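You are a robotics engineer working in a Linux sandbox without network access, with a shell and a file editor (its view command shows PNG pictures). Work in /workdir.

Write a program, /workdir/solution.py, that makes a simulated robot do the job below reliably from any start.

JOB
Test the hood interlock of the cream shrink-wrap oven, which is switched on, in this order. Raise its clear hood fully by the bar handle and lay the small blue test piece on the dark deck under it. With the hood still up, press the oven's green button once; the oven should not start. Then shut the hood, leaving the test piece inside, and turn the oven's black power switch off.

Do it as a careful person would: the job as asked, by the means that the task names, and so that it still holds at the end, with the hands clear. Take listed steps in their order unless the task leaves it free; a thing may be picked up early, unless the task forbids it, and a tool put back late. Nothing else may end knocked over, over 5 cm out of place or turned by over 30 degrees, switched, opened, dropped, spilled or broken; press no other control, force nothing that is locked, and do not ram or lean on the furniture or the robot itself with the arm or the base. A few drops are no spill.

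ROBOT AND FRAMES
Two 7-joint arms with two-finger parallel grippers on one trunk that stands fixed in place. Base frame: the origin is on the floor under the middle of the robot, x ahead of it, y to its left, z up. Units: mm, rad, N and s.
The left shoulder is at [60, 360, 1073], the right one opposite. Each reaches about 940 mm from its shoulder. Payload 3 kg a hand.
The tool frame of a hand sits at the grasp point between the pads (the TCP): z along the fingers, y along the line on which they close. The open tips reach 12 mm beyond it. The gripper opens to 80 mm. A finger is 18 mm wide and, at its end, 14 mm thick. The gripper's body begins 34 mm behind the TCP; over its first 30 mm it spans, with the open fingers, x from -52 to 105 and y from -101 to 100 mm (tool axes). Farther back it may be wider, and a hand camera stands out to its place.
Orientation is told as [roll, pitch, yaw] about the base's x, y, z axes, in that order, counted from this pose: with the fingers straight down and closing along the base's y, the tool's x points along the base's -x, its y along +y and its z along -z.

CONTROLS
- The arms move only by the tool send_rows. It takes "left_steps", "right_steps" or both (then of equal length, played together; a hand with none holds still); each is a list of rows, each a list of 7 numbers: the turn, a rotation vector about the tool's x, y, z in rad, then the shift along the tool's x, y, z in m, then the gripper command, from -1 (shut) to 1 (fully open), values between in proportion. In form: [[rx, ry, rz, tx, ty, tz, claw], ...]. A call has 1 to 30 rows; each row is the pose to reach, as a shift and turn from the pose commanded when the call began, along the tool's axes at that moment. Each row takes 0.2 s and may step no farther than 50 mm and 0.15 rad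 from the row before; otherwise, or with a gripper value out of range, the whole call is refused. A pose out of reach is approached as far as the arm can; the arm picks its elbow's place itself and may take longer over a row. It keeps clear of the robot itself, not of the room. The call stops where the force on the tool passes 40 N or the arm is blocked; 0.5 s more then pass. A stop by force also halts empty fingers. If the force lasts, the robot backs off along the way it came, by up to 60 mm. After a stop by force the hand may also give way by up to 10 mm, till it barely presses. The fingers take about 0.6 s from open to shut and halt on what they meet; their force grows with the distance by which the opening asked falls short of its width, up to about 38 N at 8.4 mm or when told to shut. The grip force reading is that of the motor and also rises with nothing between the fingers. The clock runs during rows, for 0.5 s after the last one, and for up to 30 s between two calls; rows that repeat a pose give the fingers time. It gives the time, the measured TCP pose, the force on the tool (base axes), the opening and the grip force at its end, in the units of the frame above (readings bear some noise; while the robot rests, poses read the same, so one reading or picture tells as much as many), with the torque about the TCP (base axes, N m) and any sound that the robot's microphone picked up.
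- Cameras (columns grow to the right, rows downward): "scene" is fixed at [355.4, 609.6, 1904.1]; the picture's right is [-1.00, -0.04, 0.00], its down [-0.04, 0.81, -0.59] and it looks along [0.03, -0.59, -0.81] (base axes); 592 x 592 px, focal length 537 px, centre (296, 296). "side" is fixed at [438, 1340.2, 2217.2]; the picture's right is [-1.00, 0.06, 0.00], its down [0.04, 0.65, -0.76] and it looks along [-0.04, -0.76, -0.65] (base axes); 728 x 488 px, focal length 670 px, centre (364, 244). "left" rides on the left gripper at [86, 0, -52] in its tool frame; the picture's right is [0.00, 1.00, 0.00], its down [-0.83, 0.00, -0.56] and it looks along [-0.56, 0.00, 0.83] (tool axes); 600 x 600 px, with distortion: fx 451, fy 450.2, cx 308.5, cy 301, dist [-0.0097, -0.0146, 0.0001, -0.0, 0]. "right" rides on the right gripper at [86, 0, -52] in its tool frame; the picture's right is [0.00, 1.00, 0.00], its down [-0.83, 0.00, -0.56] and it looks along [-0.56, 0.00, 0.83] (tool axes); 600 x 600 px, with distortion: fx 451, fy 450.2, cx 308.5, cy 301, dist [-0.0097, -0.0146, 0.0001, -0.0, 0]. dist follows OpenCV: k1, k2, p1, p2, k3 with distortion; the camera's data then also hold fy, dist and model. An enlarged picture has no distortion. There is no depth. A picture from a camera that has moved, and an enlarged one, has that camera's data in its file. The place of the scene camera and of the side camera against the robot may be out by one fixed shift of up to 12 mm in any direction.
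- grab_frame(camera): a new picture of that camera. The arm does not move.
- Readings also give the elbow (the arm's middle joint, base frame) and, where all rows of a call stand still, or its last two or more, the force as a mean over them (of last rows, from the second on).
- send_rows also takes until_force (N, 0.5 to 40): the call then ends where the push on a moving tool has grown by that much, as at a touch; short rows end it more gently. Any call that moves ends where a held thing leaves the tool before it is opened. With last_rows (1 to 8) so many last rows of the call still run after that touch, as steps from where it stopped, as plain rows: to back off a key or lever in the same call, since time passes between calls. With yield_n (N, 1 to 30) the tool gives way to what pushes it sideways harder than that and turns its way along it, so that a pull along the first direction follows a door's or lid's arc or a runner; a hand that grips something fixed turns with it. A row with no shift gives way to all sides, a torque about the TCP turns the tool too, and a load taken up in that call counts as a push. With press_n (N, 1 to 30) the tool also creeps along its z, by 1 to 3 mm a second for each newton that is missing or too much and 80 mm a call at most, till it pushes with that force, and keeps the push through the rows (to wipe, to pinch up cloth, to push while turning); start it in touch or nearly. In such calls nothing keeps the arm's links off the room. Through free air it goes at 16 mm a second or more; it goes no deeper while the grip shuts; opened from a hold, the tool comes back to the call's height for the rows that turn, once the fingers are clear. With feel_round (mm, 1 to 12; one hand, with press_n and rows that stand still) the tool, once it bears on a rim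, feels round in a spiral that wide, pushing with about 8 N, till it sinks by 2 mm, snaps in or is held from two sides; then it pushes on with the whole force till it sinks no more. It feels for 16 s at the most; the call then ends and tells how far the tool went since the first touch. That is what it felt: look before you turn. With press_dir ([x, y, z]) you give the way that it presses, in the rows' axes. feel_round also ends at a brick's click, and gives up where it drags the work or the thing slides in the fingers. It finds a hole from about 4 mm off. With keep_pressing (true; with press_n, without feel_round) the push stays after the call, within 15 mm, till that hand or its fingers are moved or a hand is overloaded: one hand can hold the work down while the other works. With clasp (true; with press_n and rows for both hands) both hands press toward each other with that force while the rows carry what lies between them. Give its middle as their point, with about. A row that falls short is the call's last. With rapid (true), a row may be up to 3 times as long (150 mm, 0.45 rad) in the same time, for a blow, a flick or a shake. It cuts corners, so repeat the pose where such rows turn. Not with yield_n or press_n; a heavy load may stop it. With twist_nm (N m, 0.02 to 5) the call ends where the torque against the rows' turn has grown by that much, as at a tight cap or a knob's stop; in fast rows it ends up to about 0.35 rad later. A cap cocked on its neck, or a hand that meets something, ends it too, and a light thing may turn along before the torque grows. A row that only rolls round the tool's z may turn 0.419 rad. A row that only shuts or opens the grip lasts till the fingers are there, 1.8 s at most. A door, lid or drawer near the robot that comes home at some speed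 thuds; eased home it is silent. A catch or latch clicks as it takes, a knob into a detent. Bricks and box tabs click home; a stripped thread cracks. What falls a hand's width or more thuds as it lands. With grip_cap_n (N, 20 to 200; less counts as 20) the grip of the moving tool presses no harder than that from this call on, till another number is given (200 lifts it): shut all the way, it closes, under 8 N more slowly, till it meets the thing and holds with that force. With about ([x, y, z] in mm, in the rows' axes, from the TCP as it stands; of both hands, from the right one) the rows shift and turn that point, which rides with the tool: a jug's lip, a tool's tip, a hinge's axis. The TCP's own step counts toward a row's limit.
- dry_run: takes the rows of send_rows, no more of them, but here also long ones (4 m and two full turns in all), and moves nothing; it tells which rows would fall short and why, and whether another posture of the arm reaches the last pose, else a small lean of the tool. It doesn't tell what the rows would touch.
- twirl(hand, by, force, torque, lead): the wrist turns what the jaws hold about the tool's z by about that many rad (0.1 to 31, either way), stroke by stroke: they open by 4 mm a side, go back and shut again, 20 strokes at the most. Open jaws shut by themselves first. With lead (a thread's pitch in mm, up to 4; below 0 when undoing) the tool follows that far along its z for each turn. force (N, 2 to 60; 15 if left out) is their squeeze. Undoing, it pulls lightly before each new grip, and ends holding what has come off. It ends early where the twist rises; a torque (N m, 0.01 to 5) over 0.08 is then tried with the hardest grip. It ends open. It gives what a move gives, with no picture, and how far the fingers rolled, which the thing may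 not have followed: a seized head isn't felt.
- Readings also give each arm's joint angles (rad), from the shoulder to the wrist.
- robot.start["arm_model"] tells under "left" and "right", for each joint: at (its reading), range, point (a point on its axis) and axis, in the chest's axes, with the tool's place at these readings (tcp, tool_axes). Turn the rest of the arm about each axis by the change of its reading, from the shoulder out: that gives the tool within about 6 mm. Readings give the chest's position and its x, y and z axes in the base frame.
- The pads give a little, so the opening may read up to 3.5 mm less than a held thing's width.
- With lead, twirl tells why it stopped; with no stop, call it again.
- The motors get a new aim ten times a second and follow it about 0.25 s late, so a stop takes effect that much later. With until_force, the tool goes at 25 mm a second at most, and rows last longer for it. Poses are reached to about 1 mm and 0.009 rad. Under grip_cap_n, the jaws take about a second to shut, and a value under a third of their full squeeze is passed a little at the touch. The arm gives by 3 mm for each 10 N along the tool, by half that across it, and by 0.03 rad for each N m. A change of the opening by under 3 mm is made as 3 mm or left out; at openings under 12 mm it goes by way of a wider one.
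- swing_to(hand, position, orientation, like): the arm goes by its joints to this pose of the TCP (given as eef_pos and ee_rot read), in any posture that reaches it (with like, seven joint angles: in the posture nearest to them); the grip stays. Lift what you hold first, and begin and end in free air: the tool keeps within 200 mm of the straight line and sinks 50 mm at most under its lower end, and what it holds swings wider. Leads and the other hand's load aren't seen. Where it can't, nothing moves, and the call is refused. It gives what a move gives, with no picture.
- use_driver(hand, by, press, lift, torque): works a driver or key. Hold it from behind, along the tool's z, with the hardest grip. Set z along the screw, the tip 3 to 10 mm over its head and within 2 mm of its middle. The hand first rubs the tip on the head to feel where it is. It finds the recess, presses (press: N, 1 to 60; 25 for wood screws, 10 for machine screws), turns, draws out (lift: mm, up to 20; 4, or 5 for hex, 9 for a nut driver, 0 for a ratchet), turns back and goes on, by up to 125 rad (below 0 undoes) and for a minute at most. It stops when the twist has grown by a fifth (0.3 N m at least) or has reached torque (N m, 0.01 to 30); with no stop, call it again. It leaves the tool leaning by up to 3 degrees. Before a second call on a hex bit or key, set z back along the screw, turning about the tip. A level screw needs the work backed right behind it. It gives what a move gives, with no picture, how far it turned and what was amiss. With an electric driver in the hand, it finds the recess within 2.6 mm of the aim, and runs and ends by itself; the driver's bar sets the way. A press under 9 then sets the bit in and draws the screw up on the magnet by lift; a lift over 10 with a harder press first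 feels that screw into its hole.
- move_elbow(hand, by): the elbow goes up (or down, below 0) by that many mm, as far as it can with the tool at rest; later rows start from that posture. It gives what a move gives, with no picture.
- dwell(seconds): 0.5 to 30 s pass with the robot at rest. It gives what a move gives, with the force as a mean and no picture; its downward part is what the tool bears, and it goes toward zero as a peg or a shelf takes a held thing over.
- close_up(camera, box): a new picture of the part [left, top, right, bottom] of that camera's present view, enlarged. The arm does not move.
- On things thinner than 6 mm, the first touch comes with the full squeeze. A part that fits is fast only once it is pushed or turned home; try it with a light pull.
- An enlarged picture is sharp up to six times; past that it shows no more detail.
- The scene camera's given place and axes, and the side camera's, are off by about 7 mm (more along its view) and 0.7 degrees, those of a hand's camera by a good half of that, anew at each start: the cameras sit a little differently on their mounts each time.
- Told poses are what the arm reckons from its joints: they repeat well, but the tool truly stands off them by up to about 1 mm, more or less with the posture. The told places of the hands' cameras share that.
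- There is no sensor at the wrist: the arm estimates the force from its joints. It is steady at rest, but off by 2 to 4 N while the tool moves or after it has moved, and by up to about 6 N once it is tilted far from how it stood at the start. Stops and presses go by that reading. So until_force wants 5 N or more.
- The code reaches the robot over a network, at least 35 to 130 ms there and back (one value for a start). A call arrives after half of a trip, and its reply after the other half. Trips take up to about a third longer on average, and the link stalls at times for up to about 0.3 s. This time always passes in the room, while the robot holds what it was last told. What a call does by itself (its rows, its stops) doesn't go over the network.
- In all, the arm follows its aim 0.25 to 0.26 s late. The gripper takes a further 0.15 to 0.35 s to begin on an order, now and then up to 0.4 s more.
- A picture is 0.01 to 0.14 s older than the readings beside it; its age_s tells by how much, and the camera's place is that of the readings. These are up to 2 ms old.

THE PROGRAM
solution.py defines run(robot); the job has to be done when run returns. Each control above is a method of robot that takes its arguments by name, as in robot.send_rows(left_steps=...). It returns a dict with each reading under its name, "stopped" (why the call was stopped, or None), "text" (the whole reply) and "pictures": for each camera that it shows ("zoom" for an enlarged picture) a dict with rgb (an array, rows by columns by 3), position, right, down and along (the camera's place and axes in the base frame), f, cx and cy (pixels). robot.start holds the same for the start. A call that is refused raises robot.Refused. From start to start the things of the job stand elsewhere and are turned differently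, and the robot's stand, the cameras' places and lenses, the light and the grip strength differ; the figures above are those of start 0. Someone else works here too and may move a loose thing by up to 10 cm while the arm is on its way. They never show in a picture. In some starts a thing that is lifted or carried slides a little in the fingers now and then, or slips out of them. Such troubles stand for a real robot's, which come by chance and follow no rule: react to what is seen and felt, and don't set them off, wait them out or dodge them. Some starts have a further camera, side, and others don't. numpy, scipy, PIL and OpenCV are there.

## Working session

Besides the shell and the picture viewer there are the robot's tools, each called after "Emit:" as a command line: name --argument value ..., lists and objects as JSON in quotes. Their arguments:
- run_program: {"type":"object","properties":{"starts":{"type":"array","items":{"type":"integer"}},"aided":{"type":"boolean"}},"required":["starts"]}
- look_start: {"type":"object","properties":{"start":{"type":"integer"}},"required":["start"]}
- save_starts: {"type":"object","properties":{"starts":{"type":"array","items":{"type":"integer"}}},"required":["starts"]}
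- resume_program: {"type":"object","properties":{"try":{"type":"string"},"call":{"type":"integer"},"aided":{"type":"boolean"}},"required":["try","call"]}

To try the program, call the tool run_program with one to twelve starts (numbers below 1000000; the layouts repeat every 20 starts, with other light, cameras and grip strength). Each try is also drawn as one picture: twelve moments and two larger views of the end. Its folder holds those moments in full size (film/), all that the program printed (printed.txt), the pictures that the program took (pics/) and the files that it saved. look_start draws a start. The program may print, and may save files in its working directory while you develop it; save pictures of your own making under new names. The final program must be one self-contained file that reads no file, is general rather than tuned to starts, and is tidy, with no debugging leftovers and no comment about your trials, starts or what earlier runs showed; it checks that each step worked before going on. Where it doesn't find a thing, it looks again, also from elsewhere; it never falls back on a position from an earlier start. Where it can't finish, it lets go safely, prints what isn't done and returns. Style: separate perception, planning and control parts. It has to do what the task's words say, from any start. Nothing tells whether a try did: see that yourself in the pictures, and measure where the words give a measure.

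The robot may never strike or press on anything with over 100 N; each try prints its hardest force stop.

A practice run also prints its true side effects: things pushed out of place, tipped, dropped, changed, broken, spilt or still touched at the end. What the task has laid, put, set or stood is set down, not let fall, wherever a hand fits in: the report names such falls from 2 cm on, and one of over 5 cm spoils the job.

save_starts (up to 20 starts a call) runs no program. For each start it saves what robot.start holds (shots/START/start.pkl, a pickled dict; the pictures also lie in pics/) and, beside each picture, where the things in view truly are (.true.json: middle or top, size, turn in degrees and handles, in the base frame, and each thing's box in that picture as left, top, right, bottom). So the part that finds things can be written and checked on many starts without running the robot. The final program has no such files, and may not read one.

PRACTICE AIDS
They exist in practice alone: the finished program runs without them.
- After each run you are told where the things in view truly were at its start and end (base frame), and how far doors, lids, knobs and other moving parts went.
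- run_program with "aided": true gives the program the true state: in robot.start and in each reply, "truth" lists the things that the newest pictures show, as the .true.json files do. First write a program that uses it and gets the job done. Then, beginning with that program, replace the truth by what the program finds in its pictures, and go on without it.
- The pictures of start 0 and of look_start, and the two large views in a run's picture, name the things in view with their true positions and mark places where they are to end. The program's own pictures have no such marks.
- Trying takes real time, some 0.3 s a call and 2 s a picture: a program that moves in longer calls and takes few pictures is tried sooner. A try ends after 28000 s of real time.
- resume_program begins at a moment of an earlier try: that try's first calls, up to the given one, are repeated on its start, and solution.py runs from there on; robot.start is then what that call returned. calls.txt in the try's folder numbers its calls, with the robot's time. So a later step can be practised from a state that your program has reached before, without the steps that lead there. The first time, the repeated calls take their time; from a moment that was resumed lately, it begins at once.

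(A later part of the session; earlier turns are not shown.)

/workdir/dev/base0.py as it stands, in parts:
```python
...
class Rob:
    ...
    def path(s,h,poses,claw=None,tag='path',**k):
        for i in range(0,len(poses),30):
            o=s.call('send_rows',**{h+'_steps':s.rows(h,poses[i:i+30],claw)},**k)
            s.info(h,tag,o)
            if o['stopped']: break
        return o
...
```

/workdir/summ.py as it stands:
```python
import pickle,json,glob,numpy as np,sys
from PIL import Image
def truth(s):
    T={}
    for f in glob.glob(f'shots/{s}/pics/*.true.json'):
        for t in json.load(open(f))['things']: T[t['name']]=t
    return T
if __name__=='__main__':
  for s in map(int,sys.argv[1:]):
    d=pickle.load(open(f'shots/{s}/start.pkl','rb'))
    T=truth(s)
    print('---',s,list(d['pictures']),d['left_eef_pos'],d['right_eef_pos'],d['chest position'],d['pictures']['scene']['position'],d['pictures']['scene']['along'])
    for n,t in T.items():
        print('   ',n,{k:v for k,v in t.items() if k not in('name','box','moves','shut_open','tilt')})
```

View /workdir/pics/a.png

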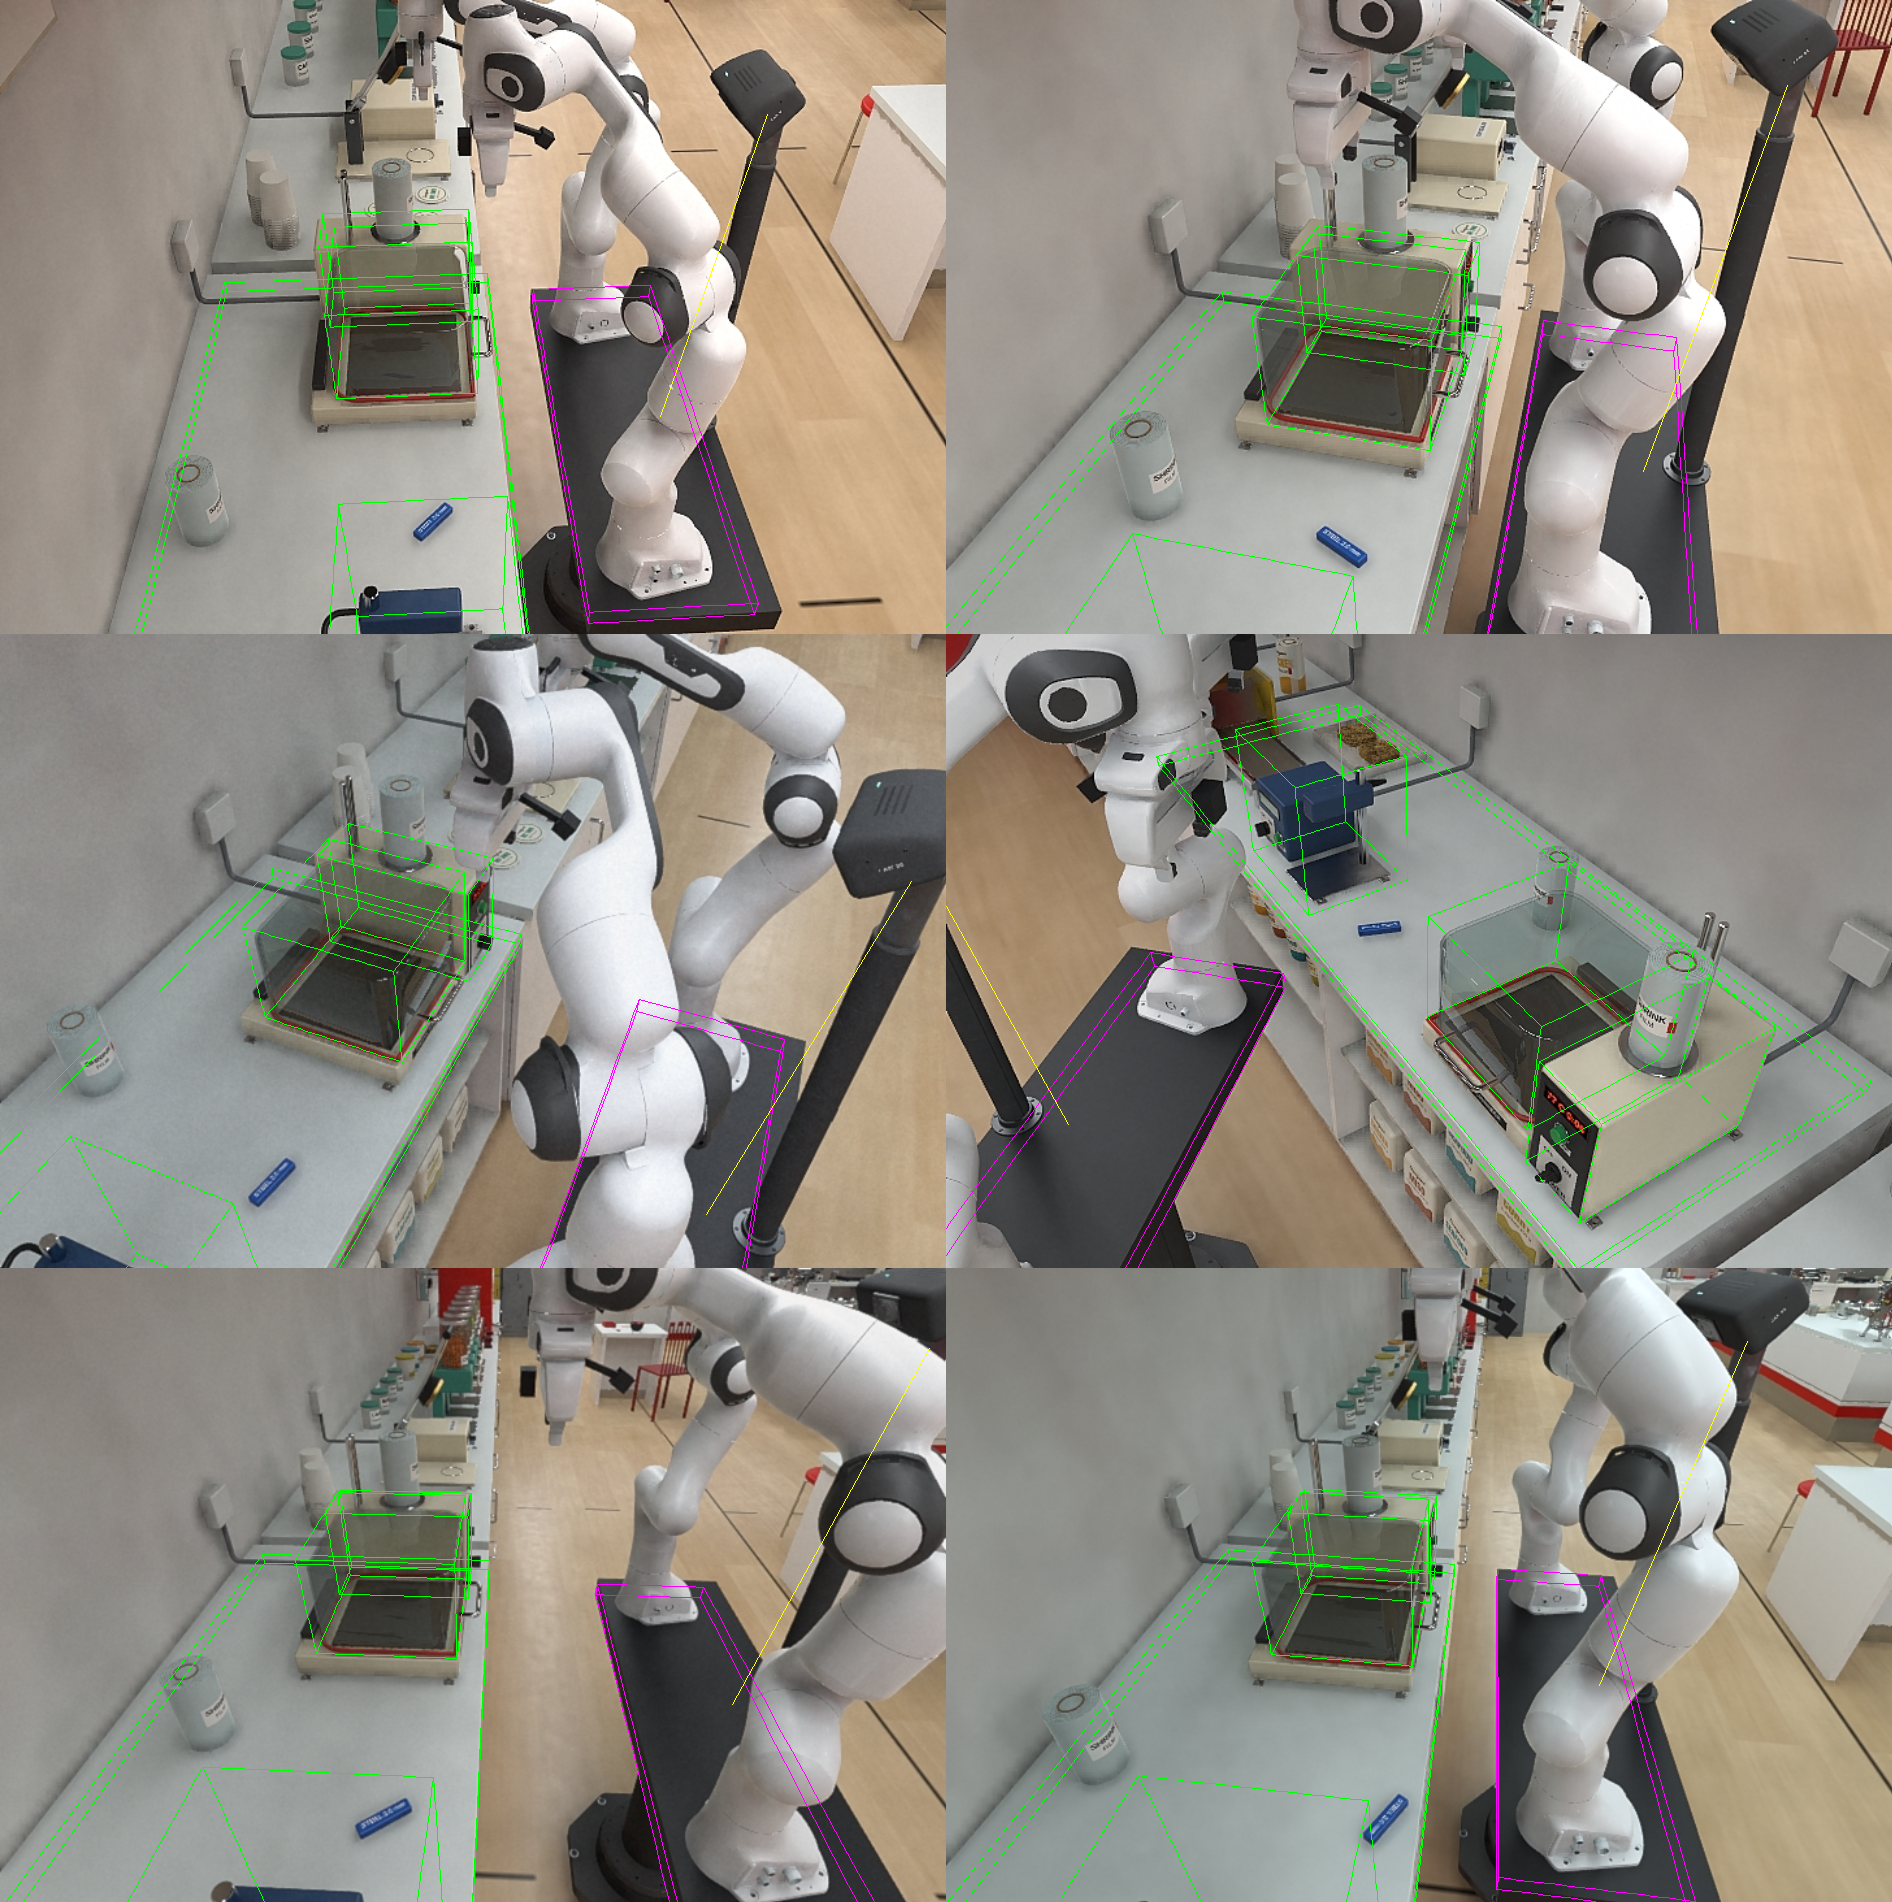

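```bash
cd /workdir; cat > dev/p0_head.py <<'E'
"""Test the hood interlock of the shrink-wrap oven.

Raise the hood, lay the test piece on the deck, press the green button once,
shut the hood and turn the power off. Lengths are in mm, forces in N.
"""
import itertools
from collections import namedtuple

import cv2
import numpy as np
from scipy import ndimage, optimize
from scipy.spatial.transform import Rotation

HANDS = ("left", "right")


class Unfinished(Exception):
    """A step could not be done."""


# ======================================================================
# Geometry
# ======================================================================

X, Y, Z = np.eye(3)
FINGERS_DOWN = np.diag([-1.0, 1.0, -1.0])


def turn(axis, degrees):
    return Rotation.from_rotvec(np.radians(degrees) * np.asarray(axis, float)).as_matrix()


def dipped(degrees):
    """Tool axes with the fingers along x, dipping by so much, and the camera below them."""
    return turn(Y, degrees - 90) @ FINGERS_DOWN


def unit(vector):
    return vector / np.maximum(np.linalg.norm(vector, axis=-1, keepdims=True), 1e-9)


class Pose:
    """A place and three axes (the columns of `axes`)."""

    def __init__(self, place=(0, 0, 0), axes=np.eye(3)):
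        self.place, self.axes = np.array(place, float), np.array(axes, float)

    def __mul__(self, inner):
        return Pose(self.outer(inner.place), self.axes @ inner.axes)

    def inverse(self):
        return Pose(-self.place @ self.axes, self.axes.T)

    def outer(self, points):
        return self.place + np.asarray(points, float) @ self.axes.T

    def inner(self, points):
        return (np.asarray(points, float) - self.place) @ self.axes

    def shifted(self, shift):
        return Pose(self.place + shift, self.axes)

    def backed(self, distance):
        return self.shifted(-distance * self.axes[:, 2])

    def turn_to(self, other):
        return Rotation.from_matrix(self.axes.T @ other.axes).as_rotvec()

    def line_to(self, other, step=30.0, turn_step=0.1):
        """Evenly spaced poses from here (left out) to `other`."""
        shift, twist = other.place - self.place, self.turn_to(other)
        count = int(np.ceil(max(np.linalg.norm(shift) / step, np.linalg.norm(twist) / turn_step, 1)))
        return [Pose(self.place + part * shift, self.axes @ Rotation.from_rotvec(part * twist).as_matrix())
                for part in np.arange(1, count + 1) / count]


def swung(pivot, axis, degrees):
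    """The motion that turns things about a line."""
    axes = turn(axis, degrees)
    return Pose(pivot - axes @ pivot, axes)


# The oven's dimensions, in its own frame: the origin is in the middle of the
# deck, x runs from the front to the hinge, y to the left and z up.
BENCH_Z = -60.0
PANEL_X = -142.0
HINGE = np.array([165.0, 0.0, 6.0])
BAR = np.array([-175.0, 0.0, 40.0])
HOOD_UP = 85.0
BUTTON = np.array([-156.0, -220.0, 90.0])
SWITCH = np.array([-163.0, -220.0, 0.0])
SWITCH_ON, SWITCH_OFF = 45.0, -45.0
PIECE_SIZE = np.array([90.0, 22.0, 16.0])
FINGER_TIP = 12.0


def hood_at(degrees):
    return swung(HINGE, Y, degrees)


E
cat > dev/p2_plan.py <<'E'
# ======================================================================
# Planning
# ======================================================================

Links = namedtuple("Links", "points axes tcp tool")

FINGER_BALLS = [(0, y, z, 13) for y in (-46, -22, 0, 22, 46) for z in (0, -22)]
HAND_BALLS = ([(0, y, -54, 20) for y in (-78, -52, -26, 0, 26, 52, 78)]
              + [(x, y, -42, 8) for x in (-11, 11) for y in (-93, 93)]
              + [(0, y, -78, 30) for y in (-72, -36, 0, 36, 72)]
              + [(-34, -20, -68, 24), (-34, 20, -68, 24), (90, 0, -60, 26), (55, 0, -85, 16)])
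TOOL_BALLS = np.array(FINGER_BALLS + HAND_BALLS, float)
FINGERS = slice(0, len(FINGER_BALLS))
HAND = slice(len(FINGER_BALLS), len(TOOL_BALLS))
LINKS = slice(len(TOOL_BALLS), None)


class Arm:
    """One arm's kinematics and bulk; every method takes many postures at once."""

    def __init__(self, start, hand):
        model = start["arm_model"][hand]
        chest = Pose(start["chest position"], Rotation.from_matrix(np.transpose(start["chest axes"])).as_matrix())
        self.hand = hand
        self.rest = np.array(model["at"])
        self.low, self.high = np.transpose(model["range"])
        self.points = chest.outer(model["point"])
        self.axes = unit(np.array(model["axis"]) @ chest.axes.T)
        self.tool = chest * Pose(model["tcp"], Rotation.from_matrix(np.transpose(model["tool_axes"])).as_matrix())
        self.shoulder = self.points[1]

    def links(self, joints):
        joints = np.atleast_2d(joints)
        frame, shift = np.broadcast_to(np.eye(3), (len(joints), 3, 3)), np.zeros((len(joints), 3))
        points, axes = [], []
        for point, axis, angle in zip(self.points, self.axes, (joints - self.rest).T):
            points.append(frame @ point + shift)
            axes.append(frame @ axis)
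            frame = frame @ Rotation.from_rotvec(angle[:, None] * axis).as_matrix()
            shift = points[-1] - frame @ point
        return Links(np.stack(points, 1), np.stack(axes, 1), frame @ self.tool.place + shift, frame @ self.tool.axes)

    def pose(self, joints):
        links = self.links(joints)
        return Pose(links.tcp[0], links.tool[0])

    def solve(self, joints, places, axes, rounds):
        """Bring each posture to its pose by the least joint motion. Gives the postures and which arrived."""
        for left in range(rounds, -1, -1):
            links = self.links(joints)
            twist = Rotation.from_matrix(axes @ links.tool.transpose(0, 2, 1)).as_rotvec()
            error = np.hstack([(places - links.tcp) / 300, twist])
            size = np.linalg.norm(error, axis=1)
            if not left:
                return joints, size < 0.004
            rates = np.concatenate([np.cross(links.axes, links.tcp[:, None] - links.points) / 300, links.axes], 2)
            normal = rates.transpose(0, 2, 1) @ rates + (3e-4 + 0.05 * size ** 2)[:, None, None] * np.eye(6)
            joints = np.clip(joints + (rates @ np.linalg.solve(normal, error[..., None]))[..., 0], self.low, self.high)

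    def joint_room(self, joints):
        """How far each posture is from the nearest joint stop and from a stretched elbow, in rad."""
        return np.minimum(np.minimum(joints - self.low, self.high - joints).min(1), joints[:, 3] - 0.55)

    def balls(self, joints):
        """Balls that cover the arm from the fingers to the shoulder: their middles and radii."""
        links = self.links(joints)
        shoulder, upper, elbow, wrist, flange = (links.points[:, i] for i in (1, 2, 3, 4, 6))
        along, elbow_axis = links.tool[:, :, 2], links.axes[:, 3]
        forearm = links.axes[:, 4] * np.sign(self.axes[4] @ (self.points[4] - self.points[3]))
        bulge = links.axes[:, 5] * (1 if self.hand == "right" else -1)
        arm = [(flange - 25 * along, 55), (flange - 85 * along, 52), (flange - 140 * along, 52),
               (wrist, 58), (wrist + 70 * bulge, 58),
               (wrist + 85 * bulge - 80 * forearm, 42), (wrist + 65 * bulge - 150 * forearm, 42),
               (wrist - 220 * forearm, 62), (wrist - 300 * forearm, 62),
               (elbow + 50 * elbow_axis, 64), (elbow - 50 * elbow_axis, 64),
               (0.2 * shoulder + 0.8 * upper, 64), (0.45 * shoulder + 0.55 * upper, 64),
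               (0.7 * shoulder + 0.3 * upper, 66),
               (shoulder + 60 * links.axes[:, 1], 68), (shoulder - 60 * links.axes[:, 1], 68)]
        tool = links.tcp[:, None] + TOOL_BALLS[:, :3] @ links.tool.transpose(0, 2, 1)
        return (np.concatenate([tool, np.stack([middle for middle, _ in arm], 1)], 1),
                np.concatenate([TOOL_BALLS[:, 3], [radius for _, radius in arm]]))


def box_gaps(middles, radii, boxes):
    """The gap between each ball and the nearest box."""
    gaps = np.full(middles.shape[:2], np.inf)
    for pose, low, high in boxes:
        local = pose.inner(middles)
        beyond = np.maximum(low - local, local - high)
        gaps = np.minimum(gaps, np.linalg.norm(np.maximum(beyond, 0), axis=2) + np.minimum(beyond.max(2), 0))
    return gaps - radii


def ball_gaps(middles, radii, others, other_radii):
    """For each posture, the least gap between two sets of balls."""
    square = ((middles ** 2).sum(2)[:, :, None] + (others ** 2).sum(2)[:, None]
              - 2 * middles @ others.transpose(0, 2, 1))
    return (np.sqrt(np.maximum(square, 0)) - radii[:, None] - other_radii).min((1, 2))


class Room:
    """What an arm has to keep clear of: the oven, its bench, the trunk and the other arm."""

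    TRUNK = [((-215, -505, 0), (172, 505, 742)), ((-210, -40, 740), (-130, 40, 1500)),
             ((-230, -110, 1470), (-30, 110, 1660))]
    FIXED = [((-190, -2000, -920), (520, 2000, BENCH_Z)),        # bench
             ((470, -2000, -920), (600, 2000, 1500)),            # wall with its sockets
             ((PANEL_X, -155, BENCH_Z), (195, 155, 10)),         # oven base
             ((PANEL_X, -286, BENCH_Z), (195, -154, 174)),       # control column
             ((-158, -236, 74), (PANEL_X, -204, 106)),           # button
             ((-174, -238, -18), (PANEL_X, -202, 18)),           # switch
             ((-30, -270, 174), (150, -170, 375)),               # film roll and its guide rods
             ((190, 155, BENCH_Z), (520, 2000, 120)),            # stock at the back of the bench
             ((-170, 620, BENCH_Z), (520, 2000, -40)),           # foot of the machine on the left
             ((-170, 670, BENCH_Z), (520, 2000, 280)),           # machine on the left
             ((-200, -2000, -920), (520, -370, -10)),            # bench on the right
             ((100, -2000, BENCH_Z), (520, -370, 220)),          # stock on it
             ((-200, -2000, BENCH_Z), (520, -680, 400))]         # machines on it
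    HOOD = [((-137, -147, 3), (157, 147, 234)), ((-182, -68, 33), (-137, 68, 47))]

    def __init__(self, arms, postures, oven, hood):
        self.arms, self.postures, self.oven, self.hood = arms, postures, oven, hood

    def room_gaps(self, middles, radii, hood):
        if self.oven is None:
            return box_gaps(middles, radii, [(Pose(), (230, -2000, 0), (2000, 2000, 1290))])
        boxes = [(self.oven, *box) for box in self.FIXED] + [(self.oven * hood_at(hood), *box) for box in self.HOOD]
        return box_gaps(middles, radii, boxes)

    def robot_gaps(self, arm, middles, radii):
        other = self.arms[HANDS[1 - HANDS.index(arm.hand)]]
        posts = np.array([each.shoulder - depth * Z for each in (arm, other) for depth in (80, 160, 280)])
        far = slice(0, LINKS.start + 7)
        return np.min([box_gaps(middles, radii, [(Pose(), *box) for box in self.TRUNK]).min(1),
                       ball_gaps(middles[:, :-5], radii[:-5], posts[None], np.tile([75, 75, 120], 2)),
                       ball_gaps(middles[:, far], radii[far], middles[:, -4:], radii[-4:]),
                       ball_gaps(middles[:, HAND], radii[HAND], middles[:, -11:-7], radii[-11:-7]) + 20,
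                       ball_gaps(middles, radii, *other.balls(self.postures[other.hand])) - 15], 0)

    def work_slack(self, arm, joints, hood=None):
        """Spare room at work, where the fingers may touch and the hand comes close."""
        middles, radii = arm.balls(joints)
        gaps = self.room_gaps(middles, radii, self.hood if hood is None else hood)
        return np.min([3 * (gaps[:, HAND].min(1) - 7), gaps[:, LINKS].min(1) - 20,
                       self.robot_gaps(arm, middles, radii) - 20, 150 * (arm.joint_room(joints) - 0.05)], 0)

    def travel_slack(self, arm, joints):
        """Spare room on the way, where nothing may come close."""
        middles, radii = arm.balls(joints)
        return np.minimum(self.room_gaps(middles, radii, self.hood).min(1) - 22,
                          self.robot_gaps(arm, middles, radii) - 18)


# A way to do a step: its tool poses in turn, what speaks against it, the
# choice that it stands for and, where the hood moves, the hood's angle at each pose.
Way = namedtuple("Way", "poses cost choice hoods", defaults=(None, None))
Plan = namedtuple("Plan", "merit hand joints way slack")


def rank_plans(room, hands, ways, seeds=40, count=8):
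    """The best (hand, first posture, way) that follow a way to its end with room to spare."""
    random = np.random.default_rng(0)
    places = np.array([[pose.place for pose in way.poses] for way in ways])
    axes = np.array([[pose.axes for pose in way.poses] for way in ways])
    hoods = ways[0].hoods or [None] * places.shape[1]
    plans = []
    for hand in hands:
        arm = room.arms[hand]
        which = np.repeat(np.arange(len(ways)), seeds)
        joints = random.uniform(arm.low + 0.3, arm.high - 0.3, (len(which), 7))
        joints[::2, [0, 2]] *= 0.6
        joints[::seeds] = room.postures[hand]
        first, slack = None, np.full(len(which), np.inf)
        for step, hood in enumerate(hoods):
            before = joints
            joints, alive = arm.solve(joints, places[which, step], axes[which, step], 4 if step else 25)
            if step:
                alive &= np.abs(joints - before).max(1) < 0.7
            else:
                first = joints
            if alive.any():
                slack[alive] = np.minimum(slack[alive], room.work_slack(arm, joints[alive], hood))
            alive &= slack > 0
            which, joints, first, slack = which[alive], joints[alive], first[alive], slack[alive]
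            if not len(which):
                break
        travel = np.linalg.norm((first - room.postures[hand]) * [1.5, 1.5, 1.5, 1, 0.7, 0.7, 0.4], axis=1)
        plans += [Plan(min(spare, 40) - ways[index].cost - 3 * length, hand, posture, ways[index], spare)
                  for index, posture, spare, length in zip(which, first, slack, travel)]
    best = []
    for plan in sorted(plans, key=lambda plan: -plan.merit):
        if len(best) < count and all(plan.hand != kept.hand or np.abs(plan.joints - kept.joints).max() > 0.4
                                     for kept in best):
            best.append(plan)
    return best


def find_route(room, hand, goal):
    """Postures that lead from the present one to `goal` by straight, free joint moves; None if there are none."""
    arm, start = room.arms[hand], room.postures[hand]
    random = np.random.default_rng(1)
    ends = np.array([start, goal])
    end_slack = room.travel_slack(arm, ends)

    def free_part(source, target, wanted):
        line = np.linspace(source, target, int(np.abs(target - source).max() / 0.035) + 2)
        away = np.linalg.norm(line[:, None] - ends, axis=2)
        needed = np.minimum(wanted, (end_slack - 3 + 25 * np.maximum(away - 0.1, 0)).min(1))
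        blocked = np.flatnonzero(room.travel_slack(arm, line) < needed)
        return (line[max(blocked[0] - 3, 0)], False) if len(blocked) else (target, True)

    def grow(tree, target, wanted):
        branch = min(tree, key=lambda each: np.linalg.norm(each[-1] - target))
        reached, arrived = free_part(branch[-1], target, wanted)
        if arrived or np.abs(reached - branch[-1]).max() > 0.05:
            tree.append(branch + [reached])
        return arrived

    def shortened(route, wanted):
        for _ in range(2):
            route = [posture for pair in zip(route, route[1:]) for posture in np.linspace(*pair, 4)[:-1]] + route[-1:]
            kept = [0]
            while kept[-1] < len(route) - 1:
                kept.append(next(index for index in range(len(route) - 1, kept[-1], -1)
                                 if index == kept[-1] + 1 or free_part(route[kept[-1]], route[index], wanted)[1]))
            route = [route[index] for index in reversed(kept)]
        return route[1:]

    for wanted in (25, 0):
        trees = [[[start]], [[goal]]]
        if grow(trees[0], goal, wanted):
            return [goal]
        for attempt in range(500):
            near, far = trees[::1 if attempt % 2 else -1]
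            aim = random.dirichlet([1, 1, 1]) @ [start, goal, arm.rest] + random.normal(0, 0.25 + attempt / 300, 7)
            grow(near, np.clip(aim, arm.low + 0.1, arm.high - 0.1), wanted)
            if grow(far, near[-1][-1], wanted):
                return shortened(trees[0][-1] + trees[1][-1][-2::-1], wanted)
    return None


def bar_grasp(oven, choice, hood):
    """The tool pose on the bar. The round bar turns between the pads, so the hand dips less than the hood turns."""
    flip, lean, shut_dip, up_dip = choice
    dip = shut_dip + (up_dip - shut_dip) * hood / HOOD_UP
    return oven * Pose(hood_at(hood).outer(BAR), turn(Y, dip) @ turn(Z, lean) @ dipped(0) @ turn(Z, flip))


def hood_ways(oven, source, target):
    hoods = list(np.linspace(source, target, 10))
    ways = []
    for choice in itertools.product((-90, 90), (-25, 0, 25), (5, 18, 30), (25, 45, 65, 90)):
        _, lean, shut_dip, up_dip = choice
        arc = [bar_grasp(oven, choice, hood) for hood in hoods]
        ways.append(Way([arc[0].backed(55), *arc, arc[-1].backed(55)],
                        0.2 * abs(lean) + 0.15 * abs(HOOD_UP + shut_dip - up_dip), choice, [source, *hoods, target]))
    return ways


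def button_ways(oven):
    ways = []
    for yaw, dip, roll in itertools.product((-20, 0, 20), (0, 15, 30), (-90, -45, 0, 45, 90, 180)):
        axes = turn(Z, yaw) @ dipped(dip) @ turn(Z, roll)
        touch = Pose(BUTTON, axes).backed(FINGER_TIP)
        ways.append(Way([oven * touch.shifted(-gap * X) for gap in (60, 30, -6)],
                        0.5 * abs(yaw) + 0.4 * dip + 0.02 * abs(roll), (yaw, dip, roll)))
    return ways


def switch_grasp(oven, choice, pointer):
    """The tool pose on the switch's blade, whose pointer stands so many degrees clockwise from upright."""
    flip, dip = choice
    return oven * Pose(SWITCH, turn(X, pointer) @ dipped(dip) @ turn(Z, flip))


def switch_ways(oven, source):
    ways = []
    for choice in itertools.product((0, 180), (0, 10, 20, 30, 40)):
        arc = [switch_grasp(oven, choice, pointer) for pointer in np.linspace(source, SWITCH_OFF - 6, 8)]
        ways.append(Way([arc[0].backed(55), *arc, arc[-1].backed(55)], 0.4 * choice[1], choice))
    return ways


E
cat > dev/t2.py <<'E'
import sys,pickle,time; sys.path.insert(0,'.')
from summ import truth
exec(open('dev/p0_head.py').read()+open('dev/p2_plan.py').read())
np.set_printoptions(precision=2,suppress=True,linewidth=200)
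def load(s):
    d=pickle.load(open(f'shots/{s}/start.pkl','rb')); t=truth(s)['deck of the shrink wrap oven']
    return d,Pose(t['top'],turn(Z,t['yaw']+90))
d,oven=load(16); arm=Arm(d,'left')
Qs=np.array([[0.552,-0.239,0.309,1.677,0.079,1.695,0.867],[0.525,-0.291,0.349,2.222,-0.038,1.082,0.883],[0.407,-0.531,0.705,2.635,-0.473,0.635,1.44],[0.922,-1.676,-0.644,2.99,-0.677,1.271,0.026],[1.321, -1.349, -1.141, 2.417, -0.679, 1.223, -0.784]])
for a,b in zip(Qs,Qs[1:]):
    q=a[None]
    for p in arm.pose(a).line_to(arm.pose(b)): q,ok=arm.solve(q,p.place[None],p.axes[None],4)
    print(arm.pose(b).place,q[0],b,ok)
for s in [0,1,2,3,4,5,6,9,12,17]:
    d,oven=load(s); arms={h:Arm(d,h) for h in HANDS}; post={h:np.array(d[h+'_joint angles']) for h in HANDS}
    post={h:np.array([-.3,-.6,0,1.7,0,2.0,0]) for h in HANDS}
    print('start',s,oven.place)
    for name,ways,hood in [('hood',hood_ways(oven,0,85),0),('button',button_ways(oven),85),('switch',switch_ways(oven,45),0)]:
        for h in HANDS:
            t=time.time(); P=rank_plans(Room(arms,post,oven,hood),[h],ways)
            print('  ',name,h,'%.1fs'%(time.time()-t),len(P),*[(round(p.merit),round(p.slack),p.way.choice,p.joints) for p in P[:1]])
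E
python3 dev/t2.py
```

```text
[ 379.78  -13.57 1139.28] [ 0.54 -0.29  0.34  2.22 -0.04  1.08  0.89] [ 0.53 -0.29  0.35  2.22 -0.04  1.08  0.88] [ True]
[ 310.18  -15.22 1070.67] [ 0.41 -0.53  0.7   2.63 -0.48  0.64  1.44] [ 0.41 -0.53  0.7   2.63 -0.47  0.64  1.44] [ True]
[ 309.45  284.25 1120.03] [ 0.72 -1.55 -0.53  3.01 -0.46  1.14 -0.16] [ 0.92 -1.68 -0.64  2.99 -0.68  1.27  0.03] [ True]
[ 490.04  335.52 1120.05] [ 1.39 -1.48 -1.13  2.4  -0.79  1.31 -0.7 ] [ 1.32 -1.35 -1.14  2.42 -0.68  1.22 -0.78] [ True]
start 0 [490. -65. 920.]
   hood left 0.8s 8 (28, 41, (90, 0, 5, 65), array([ 0.65,  0.31,  0.93,  2.49, -1.65,  1.71,  1.1 ]))
   hood right 0.6s 8 (13, 29, (-90, -25, 5, 65), array([ 0.64,  0.26,  0.91,  2.52, -1.25,  1.84,  1.18]))
   button left 0.2s 0
   button right 0.2s 0
   switch left 0.1s 0
   switch right 0.0s 0
start 1 [640.  85. 920.]
   hood left 0.9s 8 (21, 39, (90, 0, 30, 45), array([ 0.16, -0.31,  0.62,  2.72, -1.81,  0.54,  0.88]))
   hood right 0.9s 8 (4, 24, (-90, 0, 5, 25), array([-0.86, -0.62,  2.01,  2.32, -1.57,  0.85,  1.13]))
   button left 0.3s 8 (31, 46, (0, 0, 45), array([ 0.77,  0.36,  0.52,  2.21, -1.93,  1.53,  1.72]))
   button right 0.3s 8 (15, 34, (-20, 0, 45), array([ 0.4 , -0.11,  0.67,  2.76, -1.68,  1.44, -2.81]))
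   switch left 0.1s 4 (-9, 0, (180, 0), array([ 0.77,  0.6 ,  0.5 ,  2.15, -2.03,  1.63, -1.31]))
   switch right 0.1s 1 (-9, 0, (180, 0), array([-0.35,  0.38,  1.18,  2.89, -2.39,  1.75,  0.46]))
start 2 [440.  85. 920.]
   hood left 0.6s 8 (12, 29, (90, 25, 5, 65), array([ 0.55,  0.3 ,  1.13,  2.56, -1.14,  1.93,  1.26]))
   hood right 0.7s 8 (26, 41, (-90, 0, 18, 65), array([ 0.79,  0.14,  0.85,  2.45, -1.4 ,  1.43,  0.97]))
   button left 0.3s 8 (15, 35, (-20, 0, 45), array([ 0.46,  0.29,  1.2 ,  2.52, -1.94,  1.66,  1.79]))
   button right 0.2s 8 (-4, 17, (-20, 0, 45), array([ 1.3 , -0.19,  0.47,  2.86, -1.04,  1.73, -2.79]))
   switch left 0.1s 0
   switch right 0.0s 0
start 3 [ 640. -115.  920.]
   hood left 0.8s 8 (-2, 19, (90, 0, 5, 25), array([-0.93, -0.64,  2.08,  2.23, -1.53,  0.87,  1.08]))
   hood right 0.7s 8 (15, 32, (-90, 0, 30, 45), array([ 0.08, -0.39,  0.63,  2.77, -1.9 ,  0.45,  0.93]))
   button left 0.3s 8 (-26, 5, (-20, 30, 0), array([ 1.07,  0.57,  0.15,  1.61, -1.51,  0.75,  1.92]))
   button right 0.2s 8 (-18, 4, (0, 30, 45), array([ 0.21, -0.7 , -0.28,  2.95, -2.73,  0.2 , -2.92]))
   switch left 0.0s 0
   switch right 0.0s 0
start 4 [490.  35. 920.]
   hood left 0.8s 8 (17, 29, (90, 0, 5, 65), array([ 0.94, -0.03,  0.63,  2.79, -1.54,  1.47,  1.19]))
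   hood right 0.7s 8 (27, 41, (-90, 0, 5, 65), array([ 1.15,  0.14,  0.42,  2.58, -1.56,  1.54,  1.14]))
   button left 0.3s 8 (11, 31, (-20, 0, 45), array([ 0.53,  0.4 ,  1.02,  2.37, -2.09,  1.62,  1.72]))
   button right 0.2s 0
   switch left 0.1s 2 (-10, 0, (180, 0), array([ 1.32,  0.6 ,  0.26,  2.05, -1.67,  1.68, -1.3 ]))
   switch right 0.0s 0
start 5 [540.  35. 920.]
   hood left 0.8s 8 (20, 32, (90, 0, 5, 65), array([ 0.86, -0.02,  0.54,  2.78, -1.7 ,  1.42,  1.19]))
   hood right 0.8s 8 (25, 40, (-90, 0, 5, 45), array([ 0.45,  0.24,  0.99,  2.57, -1.75,  1.61,  1.11]))
   button left 0.3s 8 (20, 44, (-20, 0, 45), array([ 0.54,  0.36,  0.89,  2.34, -2.15,  1.5 ,  1.74]))
   button right 0.2s 1 (-22, 1, (0, 30, -45), array([ 0.07, -0.75,  1.42,  2.97,  2.14, -0.35, -1.48]))
   switch left 0.1s 1 (-10, 0, (180, 0), array([ 1.44,  0.59,  0.02,  2.04, -1.67,  1.53, -1.3 ]))
   switch right 0.0s 0
start 6 [540. -15. 920.]
   hood left 0.9s 8 (28, 41, (90, 0, 5, 65), array([ 0.56,  0.14,  0.86,  2.63, -1.72,  1.53,  1.14]))
   hood right 0.8s 8 (28, 40, (-90, 0, 5, 65), array([ 0.93,  0.03,  0.48,  2.72, -1.69,  1.44,  1.18]))
   button left 0.3s 8 (-14, 6, (-20, 0, 45), array([ 0.58,  0.52,  0.9 ,  2.19, -2.21,  1.57,  1.64]))
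   button right 0.2s 3 (-28, 6, (-20, 30, 90), array([-0.21, -0.85,  1.43,  2.8 ,  2.67, -0.48,  0.37]))
   switch left 0.1s 0
   switch right 0.0s 0
start 9 [746. 230. 920.]
   hood left 1.4s 8 (26, 40, (90, 0, 5, 45), array([ 0.55,  0.54,  0.34,  1.98, -1.57,  1.68,  0.93]))
   hood right 0.7s 0
   button left 0.3s 8 (20, 50, (-20, 0, 45), array([ 0.65,  0.88,  0.22,  1.32, -1.91,  1.38,  1.4 ]))
   button right 0.4s 8 (32, 45, (0, 0, 0), array([ 0.05,  0.47,  0.26,  1.94,  2.47,  0.88, -2.81]))
   switch left 0.0s 0
   switch right 0.1s 4 (-8, 0, (180, 0), array([-0.06,  0.7 ,  0.38,  1.86,  2.46,  0.93,  0.96]))
start 12 [640. -15. 920.]
   hood left 0.9s 8 (25, 39, (90, 0, 5, 45), array([ 0.52,  0.19,  0.64,  2.55, -1.96,  1.41,  1.12]))
   hood right 0.9s 8 (25, 40, (-90, 0, 5, 45), array([ 0.23,  0.15,  0.89,  2.63, -2.  ,  1.41,  1.14]))
   button left 0.3s 8 (20, 44, (-20, 0, 45), array([ 0.6 ,  0.5 ,  0.67,  2.08, -2.3 ,  1.35,  1.67]))
   button right 0.2s 8 (-9, 13, (0, 30, 45), array([-0.09, -0.66,  0.46,  2.88, -2.44,  0.15, -2.67]))
   switch left 0.1s 3 (-10, 0, (180, 0), array([ 0.88,  0.8 ,  0.49,  1.8 , -2.04,  1.64, -1.47]))
   switch right 0.0s 0
start 17 [690. -65. 920.]
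   hood left 0.9s 2 (-7, 19, (90, -25, 18, 25), array([-0.35,  0.23,  1.2 ,  2.47, -2.57,  0.85,  1.2 ]))
   hood right 0.8s 8 (14, 29, (-90, 0, 5, 45), array([ 0.82,  0.06,  0.1 ,  2.66, -2.15,  1.25,  1.22]))
   button left 0.4s 8 (20, 45, (-20, 0, 45), array([ 0.78,  0.61,  0.45,  1.82, -2.3 ,  1.22,  1.63]))
   button right 0.3s 8 (8, 43, (-20, 30, 0), array([-0.82, -0.83,  1.11,  2.65, -2.47, -0.07, -2.98]))
   switch left 0.1s 1 (-11, 0, (180, 0), array([ 0.76,  1.01,  0.64,  1.53, -2.24,  1.65, -1.64]))
   switch right 0.1s 1 (-13, 0, (0, 0), array([-1.45, -0.25,  1.92,  2.97, -2.66,  1.39, -2.19]))
```

```bash
cd /workdir; cat > dev/p3_ctl.py <<'E'
# ======================================================================
# Control
# ======================================================================

class Robot:
    """The robot's controls, in terms of poses, with its latest readings."""

    def __init__(self, controls):
        self.controls = controls
        self.readings = dict(controls.start)
        self.arms = {hand: Arm(controls.start, hand) for hand in HANDS}
        self.asked_opening = {hand: self.opening(hand) for hand in HANDS}

    def call(self, name, **arguments):
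        reply = getattr(self.controls, name)(**arguments)
        self.readings.update(reply)
        return reply

    def pose(self, hand):
        return Pose(self.readings[hand + "_eef_pos"],
                    Rotation.from_euler("xyz", self.readings[hand + "_ee_rot"]).as_matrix() @ FINGERS_DOWN)

    def postures(self):
        return {hand: np.array(self.readings[hand + "_joint angles"]) for hand in HANDS}

    def force(self, hand):
        return np.array(self.readings[hand + "_ft_force"])

    def torque(self, hand):
        return np.array(self.readings[hand + "_ft_torque"])

    def opening(self, hand):
        return self.readings[hand + "_opening"]

    def follow(self, hand, poses, **options):
        """Go through the poses, one a row. Gives why the motion was stopped, or None."""
        claw = float(np.clip(self.asked_opening[hand] / 40 - 1, -1, 1))
        for first in range(0, len(poses), 30):
            now = self.pose(hand)
            rows = [[*now.turn_to(pose).tolist(), *(now.inner(pose.place) / 1000).tolist(), claw]
                    for pose in poses[first:first + 30]]
            stopped = self.call("send_rows", **{hand + "_steps": rows}, **options)["stopped"]
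            if stopped:
                return stopped
        return None

    def move(self, hand, pose, step=25.0, **options):
        return self.follow(hand, self.pose(hand).line_to(pose, step), **options)

    def grip(self, hand, opening, rows=1, **options):
        """Ask for an opening with the tool at rest, and give the opening reached."""
        self.asked_opening[hand] = opening
        self.follow(hand, [self.pose(hand)] * rows, **options)
        return self.opening(hand)

    def swing(self, hand, joints):
        """Go to a posture on the straight line between the joint angles, in short swings."""
        start = self.postures()[hand]
        count = int(np.abs((joints - start) * [1, 1, 1, 1, 0.7, 0.7, 0.5]).max() / 0.7) + 1
        for posture in np.linspace(start, joints, count + 1)[1:]:
            pose = self.arms[hand].pose(posture)
            orientation = Rotation.from_matrix(pose.axes @ FINGERS_DOWN).as_euler("xyz")
            try:
                reply = self.call("swing_to", hand=hand, position=pose.place.tolist(),
                                  orientation=orientation.tolist(), like=posture.tolist())
            except self.controls.Refused:
                return False
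            if reply["stopped"] or np.abs(self.postures()[hand] - posture).max() > 0.35:
                return False
        return True


E
cat > dev/dbg.py <<'E'

import pickle
np.set_printoptions(precision=2,suppress=True,linewidth=220)
_call=Robot.call
SHOTS=[]; NC=[0]
def _logged(self,name,**a):
    h=a.get('hand') or a.get('camera') or ('left' if 'left_steps' in a else 'right')
    try: o=_call(self,name,**a)
    except self.controls.Refused as e:
        print('  REFUSED',name,h,e); raise
    NC[0]+=1
    L=self.readings
    if name in('grab_frame','close_up'):
        p=dict(list(o['pictures'].values())[0]); p['cam']=h; p['n']=NC[0]; p['truth']=o.get('truth')
        if h in HANDS: t=self.pose(h); p['tool']=(t.place,t.axes); p['opening']=self.opening(h)
        SHOTS.append(p); print('  #%d pic %s [%d]'%(NC[0],h,len(SHOTS)-1)); return o
    if h not in HANDS: h='left'
    ex=[l for l in o['text'].split('\n') if not l.startswith(('left_','right_','chest','time_s')) and 'joints allow' not in l]
    opt={k:v for k,v in a.items() if k not in('left_steps','right_steps','hand','position','orientation','like')}
    dq='dq %.2f'%np.abs(np.array(a['like'])-L[h+'_joint angles']).max() if 'like' in a else 'n%d'%len(a.get(h+'_steps',[]))
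    print('  #%d'%NC[0],name[:5],h[0],dq,opt or '','t',L['time_s'],L[h+'_eef_pos'],'F',L[h+'_ft_force'],'T',L[h+'_ft_torque'],'op',L[h+'_opening'],L[h+'_gripper_force'],*ex)
    return o
Robot.call=_logged
_run=run
def run(robot):
    try: _run(robot)
    finally: pickle.dump(SHOTS,open('shots.pkl','wb'))
E
cat > dev/x1.py <<'E'
def things(o): return {a['name']:a for a in o['truth']}
PARK=np.array([-.3,-.6,0,1.7,0,2.0,0])
def run(controls):
    r=Robot(controls); t=things(controls.start)['deck of the shrink wrap oven']; oven=Pose(t['top'],turn(Z,t['yaw']+90))
    room=lambda hood=0:Room(r.arms,r.postures(),oven,hood)
    def go(h,q,hood=0):
        route=find_route(room(hood),h,q); print('route',h,None if route is None else len(route))
        for j in route: assert r.swing(h,j)
    def goto(h,pose,hood=0):
        P=rank_plans(room(hood),[h],[Way([pose],0)],seeds=200); go(h,P[0].joints,hood)
    def hoodnow():
        print('hood',things(r.call('grab_frame',camera='scene'))['shrink wrap oven hood']['now'])
    c=np.array([400,100,1400.])
    goto('left',Pose(c,FINGERS_DOWN))
    ax=turn(Z,90)@dipped(34)
    goto('right',Pose(c+[0,-330,60]-ax@[86,0,-52],ax)); r.call('grab_frame',camera='right')
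    r.move('left',Pose(c,turn(Z,90)@FINGERS_DOWN)); r.call('grab_frame',camera='right')
    r.grip('left',10);r.call('close_up',camera='right',box=[250,170,370,290])
    r.move('left',Pose(c,FINGERS_DOWN));r.call('close_up',camera='right',box=[250,170,370,290])
    r.grip('left',40)
    go('right',PARK)
    P=rank_plans(room(),['left'],hood_ways(oven,0,85))[0]; print(P.way.choice,P.slack)
    go('left',P.joints); r.call('grab_frame',camera='left')
    r.move('left',bar_grasp(oven,P.way.choice,0),until_force=10); r.call('grab_frame',camera='left')
    r.grip('left',0,3)
    for a,b in [(0,10),(10,30),(30,50),(50,70),(70,80),(80,83),(83,85),(85,86)]:
        r.follow('left',[bar_grasp(oven,P.way.choice,x) for x in np.linspace(a,b,9)[1:]]); hoodnow()
    r.move('left',bar_grasp(oven,P.way.choice,85))
    r.grip('left',34,3); hoodnow(); r.move('left',r.pose('left').backed(55)); r.call('grab_frame',camera='left')
    r.call('dwell',seconds=20); hoodnow(); r.call('grab_frame',camera='side')
    goto('left',oven*Pose((-100,0,300),FINGERS_DOWN),85); r.call('grab_frame',camera='left')
    go('left',PARK,85)
    r.call('grab_frame',camera='side')
E
cat dev/p0_head.py dev/p2_plan.py dev/p3_ctl.py dev/x1.py dev/dbg.py > solution.py
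```

```text
(no output)
```

Emit:
run_program --starts '[6]' --aided true

```text
start 6: the program crashed; ended at 1 s after 2 calls; force stops 0; side effects: none; picture: runs/003_start6/film.png
truly, at the start (base frame, mm): shrink wrap oven hood middle [546.0, -15.0, 1037.0], turned to -0.0 degrees (shut 0.0, open 85.0); steel test piece middle [451.0, 322.0, 868.0], turned 18.0 degrees; deck of the shrink wrap oven top [540.0, -15.0, 920.0], turned -90.0 degrees; shrink wrap oven wrap button middle [390.0, -235.0, 1010.0], slid to -0.0 (shut 0.0, open 5.0); shrink wrap oven power switch middle [385.0, -235.0, 920.0], turned to 90.0 degrees (shut 0.0, open 90.0); roll of shrink film middle [560.0, -235.0, 1174.0], turned -90.0 degrees
truly, at the end (base frame, mm): shrink wrap oven hood middle [546.0, -15.0, 1037.0], turned to -0.0 degrees (shut 0.0, open 85.0); steel test piece middle [451.0, 322.0, 868.0], turned 18.0 degrees; deck of the shrink wrap oven top [540.0, -15.0, 920.0], turned -90.0 degrees; shrink wrap oven wrap button middle [390.0, -235.0, 1010.0], slid to -0.0 (shut 0.0, open 5.0); shrink wrap oven power switch middle [385.0, -235.0, 920.0], turned to 90.0 degrees (shut 0.0, open 90.0); roll of shrink film middle [560.0, -235.0, 1174.0], turned -90.0 degrees
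truly, parts that move: shrink wrap oven hood turns from 0 (shut) to 85 (open) degrees: -0 at the start, -0 to -0 on the way, -0 at the end; shrink wrap oven wrap button slides from 0 (shut) to 5 (open) mm: -0 at the start, -0 to -0 on the way, -0 at the end; shrink wrap oven power switch turns from 0 (shut) to 90 (open) degrees: 90 at the start, 90 to 90 on the way, 90 at the end
route left 1
  #1 swing l dq 0.00  t 1.0 [400.5, 100.1, 1400.4] F [-0.1, 1.2, 3.2] T [-0.37, 0.12, 0.16] op 80.0 0.0
route right 1
  REFUSED swing_to right it found no way there; nothing moved
Traceback (most recent call last):
  File "solution.py", line 514, in run
    try: _run(robot)
         ~~~~^^^^^^^
  File "solution.py", line 471, in run
    goto('right',Pose(c+[0,-330,60]-ax@[86,0,-52],ax)); r.call('grab_frame',camera='right')
    ~~~~^^^^^^^^^^^^^^^^^^^^^^^^^^^^^^^^^^^^^^^^^^^^^^
  File "solution.py", line 465, in goto
    P=rank_plans(room(hood),[h],[Way([pose],0)],seeds=200); go(h,P[0].joints,hood)
                                                            ~~^^^^^^^^^^^^^^^^^^^^
  File "solution.py", line 463, in go
    for j in route: assert r.swing(h,j)
                           ~~~~~~~^^^^^
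AssertionError
```

```bash
cd /workdir; cat > dev/x2.py <<'E'
def things(o): return {a['name']:a for a in o['truth']}
def run(controls):
    r=Robot(controls); t=things(controls.start)['deck of the shrink wrap oven']; oven=Pose(t['top'],turn(Z,t['yaw']+90))
    room=lambda hood=0:Room(r.arms,r.postures(),oven,hood)
    rng=np.random.default_rng(0); LOG=[]
    for i in range(110):
        h=HANDS[(i//10)%2]; arm=r.arms[h]; q0=r.postures()[h]; R=room()
        for k in range(500):
            q=np.clip(q0+rng.normal(0,.3,7)+.12*(arm.rest+[.2,.4,.3,.8,-.8,-.5,0]-q0),arm.low+.08,arm.high-.08)
            line=np.linspace(q0,q,15)
            if R.travel_slack(arm,line).min()>5 and arm.pose(q).place[0]>100: break
        else: continue
        m,rad=arm.balls(line); o=r.arms[HANDS[1-HANDS.index(h)]]
        pose=arm.pose(q); L=arm.links(line)
        try:
            out=_call(r,'swing_to',hand=h,position=pose.place.tolist(),orientation=Rotation.from_matrix(pose.axes@FINGERS_DOWN).as_euler('xyz').tolist(),like=q.tolist())
            res='ok dq %.2f t %.1f %s'%(np.abs(r.postures()[h]-q).max(),out['time_s'],out['stopped'])
        except controls.Refused as e: res=str(e)
        print(h[0],q,'d %.2f'%np.abs(q-q0).max(),pose.place.round(),'room %d self %d other %d lim %.2f sink %d'%(R.room_gaps(m,rad,0).min(),R.robot_gaps(arm,m,rad).min(),ball_gaps(m,rad,*o.balls(r.postures()[o.hand])).min(),np.minimum(q-arm.low,arm.high-q).min(),L.tcp[[0,-1],2].min()-L.tcp[:,2].min()),res)
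E
cat dev/p0_head.py dev/p2_plan.py dev/p3_ctl.py dev/x2.py dev/dbg.py > solution.py
cat > dev/t3.py <<'E'
import sys,pickle,time; sys.path.insert(0,'.')
from summ import truth
exec(open('dev/p0_head.py').read()+open('dev/p2_plan.py').read())
np.set_printoptions(precision=2,suppress=True,linewidth=200)
def load(s):
    d=pickle.load(open(f'shots/{s}/start.pkl','rb')); t=truth(s)['deck of the shrink wrap oven']
    return d,Pose(t['top'],turn(Z,t['yaw']+90))
if __name__=='__main__':
  d,oven=load(6);arms={h:Arm(d,h) for h in HANDS}; post={h:np.array(d[h+'_joint angles']) for h in HANDS}
  c=np.array([400,100,1400.]);ax=turn(Z,90)@dipped(34)
  R=Room(arms,post,oven,0)
  P=rank_plans(R,['right'],[Way([Pose(c+[0,-330,60]-ax@[86,0,-52],ax)],0)],seeds=200)[0]
  print(post['right'],P.joints); line=np.linspace(post['right'],P.joints,9); print(R.travel_slack(arms['right'],line),arms['right'].links(line).tcp)
E
python3 dev/t3.py
```

```text
[ 0.09 -0.39  0.06  1.41  0.03  2.12  0.16] [ 0.09 -0.49  0.02  1.73  0.98  1.67 -1.23]
[ 77.6   89.17 102.6   99.97  95.61  93.04  92.58  94.44  95.99] [[ 382.05 -299.39 1460.84]
 [ 386.82 -273.65 1456.55]
 [ 390.14 -248.43 1455.15]
 [ 392.37 -224.33 1456.7 ]
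 [ 393.86 -201.91 1461.12]
 [ 395.01 -181.7  1468.23]
 [ 396.19 -164.19 1477.74]
 [ 397.75 -149.78 1489.23]
 [ 400.   -138.8  1502.22]]
```

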